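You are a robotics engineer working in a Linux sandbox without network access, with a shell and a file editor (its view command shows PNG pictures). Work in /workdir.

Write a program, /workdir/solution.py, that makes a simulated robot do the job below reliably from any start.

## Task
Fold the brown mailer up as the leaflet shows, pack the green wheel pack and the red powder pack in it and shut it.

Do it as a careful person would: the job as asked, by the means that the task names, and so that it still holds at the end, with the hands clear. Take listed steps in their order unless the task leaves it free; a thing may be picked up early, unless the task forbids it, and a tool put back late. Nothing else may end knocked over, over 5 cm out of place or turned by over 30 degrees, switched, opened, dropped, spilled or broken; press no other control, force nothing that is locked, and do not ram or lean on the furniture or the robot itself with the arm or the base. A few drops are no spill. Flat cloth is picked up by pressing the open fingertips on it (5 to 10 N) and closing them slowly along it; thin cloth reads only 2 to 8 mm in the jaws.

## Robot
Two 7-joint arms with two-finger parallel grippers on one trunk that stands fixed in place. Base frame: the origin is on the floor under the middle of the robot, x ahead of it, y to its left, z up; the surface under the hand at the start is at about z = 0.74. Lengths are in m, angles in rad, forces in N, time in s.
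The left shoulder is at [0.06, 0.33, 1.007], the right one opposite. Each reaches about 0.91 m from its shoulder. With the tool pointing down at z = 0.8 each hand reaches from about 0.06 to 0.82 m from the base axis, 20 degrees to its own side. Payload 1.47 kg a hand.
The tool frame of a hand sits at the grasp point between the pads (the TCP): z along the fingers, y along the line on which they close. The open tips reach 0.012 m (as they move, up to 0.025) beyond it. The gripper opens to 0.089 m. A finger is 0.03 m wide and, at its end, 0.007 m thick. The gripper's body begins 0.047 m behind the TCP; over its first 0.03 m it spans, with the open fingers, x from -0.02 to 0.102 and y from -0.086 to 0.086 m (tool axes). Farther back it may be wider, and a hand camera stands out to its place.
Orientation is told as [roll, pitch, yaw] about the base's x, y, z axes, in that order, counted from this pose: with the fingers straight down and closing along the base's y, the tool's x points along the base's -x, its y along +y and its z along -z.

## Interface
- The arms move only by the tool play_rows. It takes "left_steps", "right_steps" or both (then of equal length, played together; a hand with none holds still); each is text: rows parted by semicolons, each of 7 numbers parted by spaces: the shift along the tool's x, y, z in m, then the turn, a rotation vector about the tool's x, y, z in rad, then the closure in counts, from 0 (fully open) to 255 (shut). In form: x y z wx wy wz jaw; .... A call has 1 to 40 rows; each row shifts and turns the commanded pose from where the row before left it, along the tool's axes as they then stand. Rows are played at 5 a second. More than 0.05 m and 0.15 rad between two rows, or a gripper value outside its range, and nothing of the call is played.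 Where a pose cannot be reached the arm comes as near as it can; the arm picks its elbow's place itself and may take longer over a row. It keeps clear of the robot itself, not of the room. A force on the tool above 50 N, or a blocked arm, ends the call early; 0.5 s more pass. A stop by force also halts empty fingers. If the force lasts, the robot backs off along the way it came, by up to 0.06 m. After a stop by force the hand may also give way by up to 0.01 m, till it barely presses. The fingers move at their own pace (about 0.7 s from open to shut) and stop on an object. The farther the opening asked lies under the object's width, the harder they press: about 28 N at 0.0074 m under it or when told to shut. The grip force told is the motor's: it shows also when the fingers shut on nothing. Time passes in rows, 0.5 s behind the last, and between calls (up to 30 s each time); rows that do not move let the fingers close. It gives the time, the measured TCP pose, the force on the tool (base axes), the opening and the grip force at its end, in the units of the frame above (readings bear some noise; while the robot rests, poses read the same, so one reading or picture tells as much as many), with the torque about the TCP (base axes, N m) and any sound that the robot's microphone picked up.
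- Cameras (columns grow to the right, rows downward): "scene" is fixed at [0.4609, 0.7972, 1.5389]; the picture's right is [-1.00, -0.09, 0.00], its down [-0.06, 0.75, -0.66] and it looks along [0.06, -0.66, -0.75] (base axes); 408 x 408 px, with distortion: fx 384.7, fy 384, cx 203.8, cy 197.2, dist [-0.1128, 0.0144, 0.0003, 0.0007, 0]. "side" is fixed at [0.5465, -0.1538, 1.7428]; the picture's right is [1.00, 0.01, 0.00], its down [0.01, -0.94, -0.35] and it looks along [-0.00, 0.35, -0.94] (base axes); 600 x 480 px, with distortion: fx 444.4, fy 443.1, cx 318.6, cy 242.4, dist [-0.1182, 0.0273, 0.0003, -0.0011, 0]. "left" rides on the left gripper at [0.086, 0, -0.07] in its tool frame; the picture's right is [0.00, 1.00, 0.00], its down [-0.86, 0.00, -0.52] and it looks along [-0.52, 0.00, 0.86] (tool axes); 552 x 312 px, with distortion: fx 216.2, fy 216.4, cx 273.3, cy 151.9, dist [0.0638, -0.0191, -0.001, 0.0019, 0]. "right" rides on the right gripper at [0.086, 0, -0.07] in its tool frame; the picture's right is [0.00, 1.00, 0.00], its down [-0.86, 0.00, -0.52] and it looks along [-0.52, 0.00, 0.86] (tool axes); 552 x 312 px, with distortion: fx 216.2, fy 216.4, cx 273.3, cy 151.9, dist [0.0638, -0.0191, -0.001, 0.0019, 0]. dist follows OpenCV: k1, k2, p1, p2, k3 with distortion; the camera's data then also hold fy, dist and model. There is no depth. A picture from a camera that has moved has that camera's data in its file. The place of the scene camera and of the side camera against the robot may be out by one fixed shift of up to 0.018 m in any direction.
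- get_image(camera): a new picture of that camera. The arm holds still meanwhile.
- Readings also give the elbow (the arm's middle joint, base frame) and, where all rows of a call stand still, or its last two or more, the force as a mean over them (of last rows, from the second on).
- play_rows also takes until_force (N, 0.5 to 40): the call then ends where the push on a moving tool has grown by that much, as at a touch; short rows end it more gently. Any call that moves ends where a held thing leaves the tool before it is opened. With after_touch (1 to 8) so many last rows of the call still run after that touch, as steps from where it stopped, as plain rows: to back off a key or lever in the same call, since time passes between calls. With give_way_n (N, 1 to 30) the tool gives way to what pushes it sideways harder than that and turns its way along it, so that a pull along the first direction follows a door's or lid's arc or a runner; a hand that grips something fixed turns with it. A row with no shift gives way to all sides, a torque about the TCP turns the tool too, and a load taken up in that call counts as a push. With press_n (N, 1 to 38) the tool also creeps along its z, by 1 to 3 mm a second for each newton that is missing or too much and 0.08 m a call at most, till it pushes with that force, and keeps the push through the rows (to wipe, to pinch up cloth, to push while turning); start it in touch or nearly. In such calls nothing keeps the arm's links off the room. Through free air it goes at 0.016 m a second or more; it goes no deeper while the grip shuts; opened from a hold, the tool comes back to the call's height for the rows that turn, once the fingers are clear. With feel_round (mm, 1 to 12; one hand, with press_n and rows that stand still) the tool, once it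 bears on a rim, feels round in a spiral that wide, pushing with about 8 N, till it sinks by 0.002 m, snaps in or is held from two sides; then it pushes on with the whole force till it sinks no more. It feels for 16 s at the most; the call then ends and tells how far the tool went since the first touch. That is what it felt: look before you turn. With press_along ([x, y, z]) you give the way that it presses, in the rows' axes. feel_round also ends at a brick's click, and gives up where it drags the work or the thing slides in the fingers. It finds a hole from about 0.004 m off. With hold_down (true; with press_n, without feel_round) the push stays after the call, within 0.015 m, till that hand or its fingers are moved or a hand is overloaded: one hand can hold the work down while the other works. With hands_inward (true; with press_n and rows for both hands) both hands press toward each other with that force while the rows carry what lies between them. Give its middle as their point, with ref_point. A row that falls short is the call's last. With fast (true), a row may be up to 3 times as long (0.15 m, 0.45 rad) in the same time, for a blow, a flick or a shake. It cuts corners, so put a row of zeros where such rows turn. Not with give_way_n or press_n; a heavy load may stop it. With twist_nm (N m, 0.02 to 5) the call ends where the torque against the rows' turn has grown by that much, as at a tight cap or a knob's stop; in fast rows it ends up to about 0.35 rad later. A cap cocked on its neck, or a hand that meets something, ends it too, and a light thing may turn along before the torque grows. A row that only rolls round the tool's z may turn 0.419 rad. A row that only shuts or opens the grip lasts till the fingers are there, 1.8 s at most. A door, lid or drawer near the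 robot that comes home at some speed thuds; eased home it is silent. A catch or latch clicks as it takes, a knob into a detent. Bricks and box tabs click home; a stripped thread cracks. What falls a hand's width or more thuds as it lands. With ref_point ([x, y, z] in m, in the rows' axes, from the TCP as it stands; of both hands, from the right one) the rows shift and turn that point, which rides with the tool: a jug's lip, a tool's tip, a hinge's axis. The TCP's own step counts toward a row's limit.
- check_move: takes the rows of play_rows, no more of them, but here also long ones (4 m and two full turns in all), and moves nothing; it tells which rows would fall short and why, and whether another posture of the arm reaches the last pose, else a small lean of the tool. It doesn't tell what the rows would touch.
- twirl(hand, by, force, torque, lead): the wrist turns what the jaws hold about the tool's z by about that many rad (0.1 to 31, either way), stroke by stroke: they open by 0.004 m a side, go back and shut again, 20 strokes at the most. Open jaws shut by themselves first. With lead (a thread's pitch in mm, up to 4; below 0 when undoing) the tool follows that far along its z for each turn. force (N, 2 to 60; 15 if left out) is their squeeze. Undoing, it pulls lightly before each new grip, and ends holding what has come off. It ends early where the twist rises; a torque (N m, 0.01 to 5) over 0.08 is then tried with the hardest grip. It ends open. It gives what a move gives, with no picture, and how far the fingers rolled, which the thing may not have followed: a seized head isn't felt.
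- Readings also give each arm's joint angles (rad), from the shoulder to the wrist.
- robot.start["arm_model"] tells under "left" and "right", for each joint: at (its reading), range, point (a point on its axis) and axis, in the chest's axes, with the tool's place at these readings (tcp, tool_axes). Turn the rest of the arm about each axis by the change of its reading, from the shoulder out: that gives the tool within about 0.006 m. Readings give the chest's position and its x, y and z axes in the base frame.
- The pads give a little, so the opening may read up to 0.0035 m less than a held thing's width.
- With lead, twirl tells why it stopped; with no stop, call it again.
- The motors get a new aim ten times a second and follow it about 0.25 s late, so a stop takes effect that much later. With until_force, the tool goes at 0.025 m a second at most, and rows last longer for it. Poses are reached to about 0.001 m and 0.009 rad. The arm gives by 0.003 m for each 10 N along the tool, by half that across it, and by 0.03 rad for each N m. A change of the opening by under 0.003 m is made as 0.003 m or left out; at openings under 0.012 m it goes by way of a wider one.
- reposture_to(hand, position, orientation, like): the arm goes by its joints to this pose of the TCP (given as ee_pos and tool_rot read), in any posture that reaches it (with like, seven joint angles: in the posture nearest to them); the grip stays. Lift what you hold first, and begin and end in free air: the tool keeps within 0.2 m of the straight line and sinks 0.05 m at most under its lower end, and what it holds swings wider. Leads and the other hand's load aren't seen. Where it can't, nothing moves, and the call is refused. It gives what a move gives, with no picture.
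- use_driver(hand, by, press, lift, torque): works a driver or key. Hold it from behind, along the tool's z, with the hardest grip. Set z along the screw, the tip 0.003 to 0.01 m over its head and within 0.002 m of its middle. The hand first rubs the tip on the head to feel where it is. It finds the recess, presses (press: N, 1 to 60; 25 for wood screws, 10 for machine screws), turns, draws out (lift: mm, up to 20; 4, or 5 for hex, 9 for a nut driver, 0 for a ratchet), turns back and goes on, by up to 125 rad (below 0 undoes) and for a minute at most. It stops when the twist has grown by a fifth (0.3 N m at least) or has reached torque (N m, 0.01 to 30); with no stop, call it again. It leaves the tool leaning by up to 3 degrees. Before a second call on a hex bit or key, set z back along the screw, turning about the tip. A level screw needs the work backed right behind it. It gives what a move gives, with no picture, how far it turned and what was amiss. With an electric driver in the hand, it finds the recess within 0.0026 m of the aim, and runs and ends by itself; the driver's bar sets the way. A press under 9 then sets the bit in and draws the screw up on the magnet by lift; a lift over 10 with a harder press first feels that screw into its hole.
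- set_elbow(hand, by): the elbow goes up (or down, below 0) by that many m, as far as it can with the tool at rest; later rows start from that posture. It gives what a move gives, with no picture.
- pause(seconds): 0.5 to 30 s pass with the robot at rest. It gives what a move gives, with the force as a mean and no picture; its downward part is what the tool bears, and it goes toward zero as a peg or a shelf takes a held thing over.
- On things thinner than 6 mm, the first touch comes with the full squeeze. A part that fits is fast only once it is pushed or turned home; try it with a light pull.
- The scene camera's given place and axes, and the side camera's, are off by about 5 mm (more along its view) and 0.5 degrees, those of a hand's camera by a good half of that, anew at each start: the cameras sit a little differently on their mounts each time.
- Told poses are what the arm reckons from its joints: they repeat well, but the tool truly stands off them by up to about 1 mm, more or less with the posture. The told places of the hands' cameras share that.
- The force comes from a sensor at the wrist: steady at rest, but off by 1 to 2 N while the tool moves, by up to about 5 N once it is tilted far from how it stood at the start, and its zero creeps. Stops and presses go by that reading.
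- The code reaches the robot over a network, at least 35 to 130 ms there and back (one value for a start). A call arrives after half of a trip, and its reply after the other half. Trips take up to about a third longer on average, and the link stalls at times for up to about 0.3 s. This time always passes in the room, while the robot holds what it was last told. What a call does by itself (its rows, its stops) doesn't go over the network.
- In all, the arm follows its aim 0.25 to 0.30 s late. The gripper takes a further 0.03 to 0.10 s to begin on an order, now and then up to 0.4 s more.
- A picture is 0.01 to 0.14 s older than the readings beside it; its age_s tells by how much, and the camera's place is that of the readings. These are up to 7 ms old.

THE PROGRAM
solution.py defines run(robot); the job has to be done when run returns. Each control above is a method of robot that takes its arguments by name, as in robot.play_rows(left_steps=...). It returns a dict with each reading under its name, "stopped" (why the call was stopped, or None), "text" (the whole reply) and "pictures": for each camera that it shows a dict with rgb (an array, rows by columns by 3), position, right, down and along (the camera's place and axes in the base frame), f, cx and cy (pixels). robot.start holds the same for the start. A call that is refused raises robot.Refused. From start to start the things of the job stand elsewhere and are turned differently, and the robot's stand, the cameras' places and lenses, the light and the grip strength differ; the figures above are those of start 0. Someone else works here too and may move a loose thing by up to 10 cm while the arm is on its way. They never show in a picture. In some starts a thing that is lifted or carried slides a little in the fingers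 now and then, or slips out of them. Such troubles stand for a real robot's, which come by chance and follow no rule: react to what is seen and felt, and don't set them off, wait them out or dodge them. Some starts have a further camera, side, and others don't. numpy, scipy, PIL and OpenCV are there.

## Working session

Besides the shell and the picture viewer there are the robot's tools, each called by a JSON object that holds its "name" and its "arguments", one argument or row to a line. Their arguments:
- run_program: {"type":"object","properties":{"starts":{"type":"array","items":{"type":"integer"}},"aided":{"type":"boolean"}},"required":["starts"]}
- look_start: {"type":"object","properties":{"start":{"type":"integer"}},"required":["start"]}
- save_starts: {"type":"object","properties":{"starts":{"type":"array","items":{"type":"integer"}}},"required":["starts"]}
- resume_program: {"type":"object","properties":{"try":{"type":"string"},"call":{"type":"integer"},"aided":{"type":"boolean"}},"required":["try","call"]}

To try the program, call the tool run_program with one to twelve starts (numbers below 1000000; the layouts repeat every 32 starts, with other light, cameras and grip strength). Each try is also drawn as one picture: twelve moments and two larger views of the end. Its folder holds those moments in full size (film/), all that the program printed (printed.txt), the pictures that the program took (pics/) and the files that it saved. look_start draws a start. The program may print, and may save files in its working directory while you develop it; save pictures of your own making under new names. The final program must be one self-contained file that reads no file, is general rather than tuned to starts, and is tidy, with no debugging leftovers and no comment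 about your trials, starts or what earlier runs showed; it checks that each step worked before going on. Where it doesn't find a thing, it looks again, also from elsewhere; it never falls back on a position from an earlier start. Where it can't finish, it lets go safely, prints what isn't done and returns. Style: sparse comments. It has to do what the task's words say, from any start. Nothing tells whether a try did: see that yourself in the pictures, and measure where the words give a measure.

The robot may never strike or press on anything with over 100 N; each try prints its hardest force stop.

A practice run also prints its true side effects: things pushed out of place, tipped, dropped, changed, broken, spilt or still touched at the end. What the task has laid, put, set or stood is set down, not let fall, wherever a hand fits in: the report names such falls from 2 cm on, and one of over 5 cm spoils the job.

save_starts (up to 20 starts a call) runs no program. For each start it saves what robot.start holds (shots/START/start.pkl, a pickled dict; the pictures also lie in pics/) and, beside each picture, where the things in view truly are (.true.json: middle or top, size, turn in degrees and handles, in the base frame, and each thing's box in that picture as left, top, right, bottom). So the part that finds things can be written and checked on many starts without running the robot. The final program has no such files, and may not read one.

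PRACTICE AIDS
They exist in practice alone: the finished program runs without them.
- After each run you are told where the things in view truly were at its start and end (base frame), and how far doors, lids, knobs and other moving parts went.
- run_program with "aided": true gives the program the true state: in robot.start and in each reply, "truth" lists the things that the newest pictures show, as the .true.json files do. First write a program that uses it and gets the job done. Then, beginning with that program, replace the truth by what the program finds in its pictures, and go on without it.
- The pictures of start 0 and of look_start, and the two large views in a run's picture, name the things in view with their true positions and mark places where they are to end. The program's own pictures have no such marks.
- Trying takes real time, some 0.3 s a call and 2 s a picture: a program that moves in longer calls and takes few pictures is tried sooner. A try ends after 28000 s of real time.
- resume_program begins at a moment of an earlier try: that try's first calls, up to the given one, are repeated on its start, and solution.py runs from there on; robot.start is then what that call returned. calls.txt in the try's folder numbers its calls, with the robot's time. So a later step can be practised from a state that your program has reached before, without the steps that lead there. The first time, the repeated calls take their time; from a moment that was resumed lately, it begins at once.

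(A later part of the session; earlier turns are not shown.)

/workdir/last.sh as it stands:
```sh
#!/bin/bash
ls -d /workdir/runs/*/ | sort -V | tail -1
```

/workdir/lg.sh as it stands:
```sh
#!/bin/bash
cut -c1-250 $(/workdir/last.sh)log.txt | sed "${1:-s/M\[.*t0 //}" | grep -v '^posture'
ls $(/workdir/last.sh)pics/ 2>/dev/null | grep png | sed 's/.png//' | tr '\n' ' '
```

{"name": "resume_program", "arguments": {
  "try": "041_start4",
  "call": 204,
  "aided": true
}}

```text
start 4: the program ran to its end; ended at 513 s after 51 calls; force stops 0; side effects: ml box right side is still touched; ml box right roll is still touched; picture: runs/042_start4/film.png
truly, at the start (base frame, m): brown mailer middle [0.547, 0.012, 0.741], turned -104.0 degrees; green wheel pack middle [0.6, 0.312, 0.75], turned -20.0 degrees; brown mailer inside top [0.551, 0.011, 0.743], turned -104.0 degrees; red powder pack middle [0.57, -0.27, 0.749], turned 171.0 degrees; brown mailer left front ear middle [0.492, 0.133, 0.741], turned to -0.0 degrees (shut 90.0, open 0.0); brown mailer left inner wall middle [0.593, 0.19, 0.741], turned to 0.0 degrees (shut 90.0, open 0.0); brown mailer left wall top middle [0.584, 0.157, 0.741], turned to 0.0 degrees (shut 90.0, open 0.0); brown mailer left outer wall middle [0.576, 0.123, 0.741], turned to -0.0 degrees (shut 90.0, open 0.0); brown mailer front wall middle [0.465, 0.033, 0.741], turned to 0.0 degrees (shut 90.0, open 0.0); brown mailer left back ear middle [0.655, 0.092, 0.741], turned to 0.0 degrees (shut 90.0, open 0.0); brown mailer right front ear middle [0.44, -0.068, 0.741], turned to -0.0 degrees (shut 90.0, open 0.0); brown mailer right inner wall middle [0.502, -0.166, 0.741], turned to 0.0 degrees (shut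 90.0, open 0.0); brown mailer right wall top middle [0.51, -0.133, 0.741], turned to 0.0 degrees (shut 90.0, open 0.0); brown mailer right outer wall middle [0.519, -0.099, 0.741], turned to -0.0 degrees (shut 90.0, open 0.0); brown mailer back wall middle [0.63, -0.009, 0.741], turned to -0.0 degrees (shut 90.0, open 0.0); brown mailer left lid wing middle [0.735, 0.062, 0.741], turned to 0.0 degrees (shut 90.0, open 0.0)
truly, at the end (base frame, m): brown mailer middle [0.496, 0.007, 0.741], turned -68.0 degrees; green wheel pack middle [0.493, 0.019, 0.753], turned -158.0 degrees; red powder pack middle [0.519, -0.039, 0.752], turned 21.0 degrees; brown mailer right wall top middle [0.526, -0.067, 0.805], turned to 82.7 degrees (shut 90.0, open 0.0); brown mailer right front ear middle [0.498, -0.078, 0.772], turned to 89.5 degrees (shut 90.0, open 0.0); brown mailer right lid wing middle [0.539, -0.056, 0.848], turned to 84.3 degrees (shut 90.0, open 0.0); brown mailer right outer wall middle [0.528, -0.07, 0.773], turned to 89.7 degrees (shut 90.0, open 0.0); brown mailer right inner wall middle [0.525, -0.063, 0.774], turned to 96.5 degrees (shut 90.0, open 0.0); brown mailer left lid wing middle [0.494, 0.109, 0.855], turned to 1.5 degrees (shut 90.0, open 0.0); brown mailer front wall middle [0.446, -0.013, 0.773], turned to 89.6 degrees (shut 90.0, open 0.0); brown mailer lid middle [0.531, 0.022, 0.855], turned to 15.9 degrees (shut 90.0, open 0.0); brown mailer left wall top middle [0.465, 0.081, 0.805], turned to 81.9 degrees (shut 90.0, open 0.0); brown mailer back wall middle [0.545, 0.028, 0.773], turned to 90.9 degrees (shut 90.0, open 0.0); brown mailer left outer wall middle [0.464, 0.084, 0.773], turned to 89.6 degrees (shut 90.0, open 0.0); brown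 mailer tuck flap middle [0.509, 0.013, 0.931], turned to 0.8 degrees (shut 90.0, open 0.0); brown mailer left inner wall middle [0.467, 0.078, 0.775], turned to 97.4 degrees (shut 90.0, open 0.0)
truly, parts that move: brown mailer left front ear turns from 90 (shut) to 0 (open) degrees: -0 at the start, -0 to 90 on the way, 89.5 at the end; brown mailer left inner wall turns from 90 (shut) to 0 (open) degrees: 0 at the start, 0 to 97.5 on the way, 97.4 at the end; brown mailer left wall top turns from 90 (shut) to 0 (open) degrees: 0 at the start, 0 to 81.9 on the way, 81.9 at the end; brown mailer left outer wall turns from 90 (shut) to 0 (open) degrees: -0 at the start, -0 to 90.4 on the way, 89.6 at the end; brown mailer front wall turns from 90 (shut) to 0 (open) degrees: 0 at the start, 0 to 89.6 on the way, 89.6 at the end; brown mailer left back ear turns from 90 (shut) to 0 (open) degrees: 0 at the start, 0 to 90 on the way, 90 at the end; brown mailer right front ear turns from 90 (shut) to 0 (open) degrees: -0 at the start, -0 to 89.5 on the way, 89.5 at the end; brown mailer right inner wall turns from 90 (shut) to 0 (open) degrees: 0 at the start, 0 to 96.7 on the way, 96.5 at the end
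```

```bash
cd /workdir && ./lg.sh 's/ t0 / /'
```

```text
grip       t=421 l[-296.4  130.9    6.3] F[0.3 0.3 2.3] w47.2 oF[-0.1  0.4  0.3] | M[0.507, 0.002, 0.741] y-83.0 B~89 F=89 LID=-1 lw=-1 rw=7
lifted     t=422 l[-295.8  130.6  109.1] F[ 0.1  0.2 -0.4] w47.2 oF[0.  0.4 0.5] | M[0.507, 0.002, 0.741] y-83.0 F=89 B=89 LID=-1 lw=-1 rw=7
down       t=432 l[-13.8   2.5   9.2] F[-0.5  0.3 -0.3] w47.2 oF[-0.1  0.5  0.6] | M[0.507, 0.002, 0.741] y-83.0 F=89 B=89 LID=-1 lw=-1
open       t=433 l[-14.9   2.9   9.2] F[-0.5  0.1 -0.3] w55.4 oF[-0.2  0.6  0.6] | M[0.507, 0.002, 0.741] y-83.0 F=89 B=89 LID=-1 lw=-1
up         t=434 l[-14.1 -14.2  99.1] F[-0.5 -0.  -0.8] w55.4 oF[-0.   0.5  0.5] | M[0.507, 0.002, 0.741] y-83.0 F=89 B=89 LID=-1 lw=-1
{'green wheel pack': array([-12.8,   2.6,  13. ]), 'red powder pack': array([50.9,  3.8, 12. ])}
hold       t=448 l[-90.3 -31.1  63.4] F[-3.3 -4.2 12. ] oF[-0.2  0.8  0.5] | M[0.508, 0.002, 0.741] y-83.0 F=89 B=89 LID=-1 lw=-1 rw=7
w48        t=458 r[113.   34.7 110.5] F[2.8 2.2 1.1] ERR2.3 oF[-2.6 -2.2 11. ] | M[0.507, 0.001, 0.742] y-84.0 t1 B~91 F=90 LID=6 lw=-1 rw=34
w90        t=460 r[ 89.2  17.5 109.6] F[3.  1.7 1. ] oF[-2.6 -2.1 10.9] | M[0.506, 0.001, 0.743] y-85.0 t1 B~91 F=90 LID=6 lw=-1 rw=89
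w150       t=463 r[ 52.9  34.7 108.8] F[1.6 0.  0.2] oF[-3.3 -1.4 12.2] | M[0.512, 0.004, 0.742] y-81.0 t1 B~89 F=90 LID=-2 lw=-1 rw=145
free       t=477 r[171.   -2.6 131.1] F[0.1 0.7 0.5] oF[-2.2 -0.3 11.7] | M[0.514, 0.004, 0.741] y-80.0 F=90 B=90 LID=-1 lw=-1 rw=84
hold       t=487 r[ 91.2 -31.2  63.2] F[ 1.5 -3.1 11. ] oF[-0.8  0.  -0.5] | M[0.514, 0.004, 0.741] y-80.0 F=90 B=90 LID=-1 lw=-1 rw=84
w48        t=494 l[-111.8   34.2  110.7] F[-2.8  1.7  0.2] ERR1.5 oF[ 0.6 -2.4 12.7] | M[0.503, 0.007, 0.742] y-72.0 B~91 F=90 LID=7 lw=8 rw=84
w90        t=496 l[-88.8  18.1 111.1] F[-3.4  1.7  1.7] ERR1.6 oF[ 1.3 -0.5 11.8] | M[0.497, 0.007, 0.741] y-68.0 F=90 B=91 LID=20 lw=3 rw=84
w150       t=499 l[-55.8  35.1 111.2] F[-9.9 -0.8  5.3] ERR4.2 oF[ 8.5  0.8 11.6] | M[0.51, 0.003, 0.746] y-76.0 t3 F=90 B=91 LID=30 lw=4 rw=88
free       t=513 l[-170.4   -3.2  130.5] F[-0.6  0.3 -0.8] oF[ 1.4  1.1 11.9] | M[0.496, 0.007, 0.741] y-68.0 F=90 B=91 LID=16 TUCK=1 lw=2 rw=84
250_scene 253_left 258_left 263_left 266_scene 275_right 278_right 280_right 284_right 296_left 298_left 300_left 305_left 
```

```bash
cd /workdir && ls && cat lib0.py && cat kin.py && cat mk.sh lg.sh
```

```text
camlib.py
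coll.py
exp
geo.py
kin.py
last.sh
leaf.py
lg.sh
lib0.py
mk.sh
model.py
mont.py
pics
poses.pkl
rect.py
runs
shots
solution.py
start0
steps.py
summ.py
t1.py
t2.py
t3.py
tab.py
v
import numpy as np, cv2, pickle, os, time
from scipy.spatial.transform import Rotation as Rot

R0 = np.diag([-1.0, 1.0, -1.0])
HANDS = ("left", "right")
np.set_printoptions(precision=4, suppress=True, linewidth=200)

_log = open("log.txt", "w") if os.path.exists(".link") else None
_print = print
def print(*a, **k):
    _print(*a, file=_log, flush=True, **k)

def unit(v):
    v = np.asarray(v, float)
    return v / np.linalg.norm(v)

def rpy_to_R(rpy):
    return Rot.from_euler("xyz", rpy).as_matrix() @ R0

def R_to_rpy(R):
    return Rot.from_matrix(R @ R0.T).as_euler("xyz")

def frame(z, x):
    z = unit(z); x = np.asarray(x, float); x = unit(x - z * (x @ z))
    return np.column_stack([x, np.cross(z, x), z])

def rot(axis, a):
    return Rot.from_rotvec(unit(axis) * a).as_matrix()

class Arms:
    def __init__(self, robot):
        self.robot = robot
        self.last = robot.start
        self.cmd = {h: self.pose(h) for h in HANDS}
        self.jaw = {h: int(np.clip(255 * (1 - self.last[h + "_grip_width"] / 0.0888), 0, 255)) for h in HANDS}
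    def pose(self, h):
        return np.array(self.last[h + "_ee_pos"], float), rpy_to_R(self.last[h + "_tool_rot"])
    def force(self, h):
        return np.array(self.last[h + "_force"], float)
    def dense(self, h, way, step, turn):
        p, R = self.cmd[h]; j = self.jaw[h]; out = []
        for w in way:
            q, S = np.asarray(w[0], float), (w[1] if w[1] is not None else R)
            j = w[2] if len(w) > 2 and w[2] is not None else j
            rv = Rot.from_matrix(R.T @ S).as_rotvec()
            n = max(1, int(np.ceil(np.linalg.norm(q - p) / step - 1e-6)), int(np.ceil(np.linalg.norm(rv) / turn - 1e-6)))
            for i in range(1, n + 1):
                out.append((p + (q - p) * i / n, R @ Rot.from_rotvec(rv * i / n).as_matrix(), j))
            p, R = q, S
        return out
    def text(self, h, pts):
        p, R = self.cmd[h]; rows = []
        for q, S, j in pts:
            d = R.T @ (q - p); w = Rot.from_matrix(R.T @ S).as_rotvec()
            rows.append(" ".join("%.6f" % v for v in (*d, *w)) + " %d" % j)
            p, R = q, S
        return "; ".join(rows)
    def go(self, left=None, right=None, step=0.04, turn=0.14, **kw):
        ways = {h: self.dense(h, w, step, turn) for h, w in (("left", left), ("right", right)) if w}
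        n = max(len(w) for w in ways.values())
        for w in ways.values():
            w += [w[-1]] * (n - len(w))
        for i in range(0, n, 40):
            r = self.robot.play_rows(**{h + "_steps": self.text(h, w[i:i + 40]) for h, w in ways.items()}, **kw)
            self.last = r
            for h, w in ways.items():
                q, S, j = w[i:i + 40][-1]
                self.cmd[h] = (q, S); self.jaw[h] = j
            if r["stopped"] or "press_n" in kw:
                for h in ways: self.cmd[h] = self.pose(h)
            else:
                for h in ways:
                    if np.linalg.norm(self.force(h)) < 1.5:
                        p, R = self.pose(h); q, S = self.cmd[h]
                        self.cmd[h] = (q + 0.4 * (p - q), S @ Rot.from_rotvec(0.3 * Rot.from_matrix(S.T @ R).as_rotvec()).as_matrix())
            extra = [l for l in r["text"].split("\n") if not l.startswith(("t:", "left_", "right_", "chest", "left joints", "right joints"))]
            extra = [e for e in extra if "as much as was asked" not in e and "stops so far" not in e]
            if extra: print("  >>", [e[:200] for e in extra])
            if any("short" in l or "reach" in l for l in extra):
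                for h in ways: self.cmd[h] = self.pose(h)
                print([r[h + "_joint angles"] for h in HANDS])
                raise RuntimeError("short")
            if r["stopped"] and "held thing" in r["stopped"]:
                return self.go(**{h: w[-1:] for h, w in ways.items()}, step=step, turn=turn, **kw)
            if r["stopped"]:
                break
        return r
    def show(self, tag=""):
        s = "%s t=%.1f" % (tag, self.last["t"])
        for h in HANDS:
            p, R = self.pose(h); q, S = self.cmd[h]
            s += " | %s p=%s e=%s a=%.3f F=%s w=%.4f" % (h[0], p, np.round((p - q) * 1000, 1), Rot.from_matrix(R.T @ S).magnitude(), np.round(self.force(h), 1), self.last[h + "_grip_width"])
        print(s)
    def pic(self, cam):
        r = self.robot.get_image(camera=cam)
        self.lastpic = r
        if "truth" in r: self.last = dict(self.last, truth=r["truth"])
        return r["pictures"][cam]

def truth(r):
    return {t["name"].replace("brown mailer ", ""): t for t in r.get("truth", [])}

SHORT = {"front wall": "F", "back wall": "B", "lid": "LID", "tuck flap": "TUCK", "left front ear": "lfe", "right front ear": "rfe", "left back ear": "lbe", "right back ear": "rbe",
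         "left outer wall": "lo", "left wall top": "lt", "left inner wall": "li", "right outer wall": "ro", "right wall top": "rt", "right inner wall": "ri", "left lid wing": "lw", "right lid wing": "rw"}

HIDE = set()
def angles(r):
    T = truth(r); m = T.get("brown mailer")
    s = "M%s y%s t%s " % (m["centre"], m["yaw"], m["tilt"]) if m else ""
    if m and "lid" in T and "back wall" not in T:
        d = np.array(T["lid"]["pivot"]) - m["centre"]; y = np.radians(m["yaw"])
        s += "B~%.0f " % np.degrees(np.arctan2(d[2], -d[0] * np.sin(y) + d[1] * np.cos(y) - 0.054))
    return s + " ".join("%s=%.0f" % (v, T[k]["now"]) for k, v in SHORT.items() if k in T and abs(T[k]["now"]) > 0.5 and v not in HIDE)

class Box:
    def __init__(self, x, y, yaw, z=0.74):
        self.o = np.array([x, y, z]); self.yaw = yaw; self.R = rot([0, 0, 1], yaw)
    def p(self, x, y, z):
        return self.o + self.R @ np.array([x, y, z]) / 1000
    def v(self, x, y, z):
        return self.R @ np.array([x, y, z], float)
    def inv(self, p):
        return self.R.T @ (np.asarray(p) - self.o) * 1000

def true_box(r):
    T = truth(r); m = T["brown mailer"]; yaw = np.radians(m["yaw"])
    for a, b in (("left inner wall", "right inner wall"), ("left wall top", "right wall top"), ("left outer wall", "right outer wall")):
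        if a in T and b in T:
            d = np.array(T[b]["pivot"]) - T[a]["pivot"]; yaw = np.arctan2(d[1], d[0]); break
    return Box(m["centre"][0], m["centre"][1], yaw)

TIP = 24.2
class Rig(Arms):
    """tip-based moves in the box frame (mm)"""
    def tcp(self, pt, R, off=(0, 0, 0)):
        return self.B.p(*pt) - R @ (np.array([0, 0, TIP]) + off) / 1000
    def tip(self, h, off=(0, 0, 0)):
        p, R = self.pose(h)
        return self.B.inv(p + R @ (np.array([0, 0, TIP]) + off) / 1000)
    def ori(self, z, x):
        return frame(self.B.v(*z), self.B.v(*x))
    def st(self, tag, hands=HANDS):
        s = "%-10s t=%.0f" % (tag, self.last["t"])
        for h in hands:
            p, R = self.pose(h); q, S = self.cmd[h]
            s += " %s%s F%s" % (h[0], np.round(self.tip(h), 1), np.round(self.B.R.T @ self.force(h), 1))
            e = np.linalg.norm(p - q) * 1000
            if e > 1.5: s += " ERR%.1f" % e
            if 0.0005 < self.last[h + "_grip_width"] < 0.088: s += " w%.1f" % (self.last[h + "_grip_width"] * 1000)
        if len(hands) == 1: s += " oF%s" % np.round(self.B.R.T @ self.force(HANDS[hands[0] == "left"]), 1)
        print(s, "|", angles(self.last))
    def one(self, h, way, **kw):
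        return self.go(**{h: way}, **kw)
    def still(self, h, n=2):
        return self.one(h, [self.cmd[h]] * n)
    def hold(self, h, pt, R, n=15, jaw=255):
        off = (0, 0, -12 if jaw == 0 else 0)
        self.one(h, [(self.tcp((pt[0], pt[1], pt[2] + 8), R, off), R, jaw)])
        self.one(h, [(self.tcp((pt[0], pt[1], pt[2] - 6), R, off), R, jaw)], until_force=3, step=0.002)
        self.one(h, [self.cmd[h]] * 5, press_n=n, press_along=list(R.T @ [0, 0, -1]), hold_down=True)
class Kin:
    def __init__(self, start, h):
        m = start["arm_model"][h]
        self.at = np.array(m["at"]); self.rng = np.array(m["range"])
        self.pt = np.array(m["point"]) + start["chest position"]; self.ax = np.array([unit(a) for a in m["axis"]])
        self.p0 = np.array(m["tcp"]) + start["chest position"]
        self.R0 = Rot.from_matrix(np.array(m["tool_axes"]).T).as_matrix()
    def fk(self, q):
        R = np.eye(3); t = np.zeros(3); P = []; X = []
        for a, c, d in zip(self.ax, self.pt, q - self.at):
            P.append(R @ c + t); X.append(R @ a)
            S = cv2.Rodrigues(a * d)[0]
            t = t + R @ (c - S @ c); R = R @ S
        return R @ self.p0 + t, R @ self.R0, np.array(P), np.array(X)
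    def ik(self, p, R, q, n=60):
        q = np.array(q, float)
        for _ in range(n):
            a, S, P, X = self.fk(q)
            e = np.r_[p - a, 0.3 * cv2.Rodrigues(R @ S.T)[0].ravel()]
            if np.linalg.norm(e) < 1e-4: break
            J = np.vstack([np.cross(X, a - P).T, 0.3 * X.T])
            dq = J.T @ np.linalg.solve(J @ J.T + 1e-4 * np.eye(6), e)
            q = np.clip(q + dq * min(1, 0.25 / np.abs(dq).max()), self.rng[:, 0], self.rng[:, 1])
        return q, np.linalg.norm(e)
    def solve(self, p, R, j7=None):
        """natural posture: elbow up, joint 3 near zero"""
        best = None
        d = p - self.pt[0]
        az = np.arctan2(d[1], d[0]) * np.sign(self.ax[0][2])
        for s7 in ((-2, 0, 2) if j7 is None else (j7,)):
            q = np.array([az, 0.2, 0, 1.7, 0, 1.2, s7])
            for _ in range(6):
                q[2] *= 0.3
                q, e = self.ik(p, R, q, 40)
            c = e * 1000 + abs(q[6]) * 0.1 + abs(q[2]) + 0.3 * abs(q[4])
            if best is None or c < best[0]: best = (c, q, e)
        return best[1], best[2]

def posture(A, h, p, R, j7=None):
    q, e = Kin(A.robot.start if "arm_model" in A.robot.start else START, h).solve(p, R, j7)
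    r = A.robot.reposture_to(hand=h, position=[float(v) for v in p], orientation=[float(v) for v in R_to_rpy(R)], like=[float(v) for v in q])
    A.last = r; A.cmd[h] = (np.array(p), R)
    print("posture", h, np.round(q, 2), round(e, 4), "got", r[h + "_joint angles"], r["stopped"])
START = pickle.load(open("/workdir/shots/16/start.pkl", "rb"))
#!/bin/bash
cat "$@" > /workdir/solution.py
#!/bin/bash
cut -c1-250 $(/workdir/last.sh)log.txt | sed "${1:-s/M\[.*t0 //}" | grep -v '^posture'
ls $(/workdir/last.sh)pics/ 2>/dev/null | grep png | sed 's/.png//' | tr '\n' ' '
```

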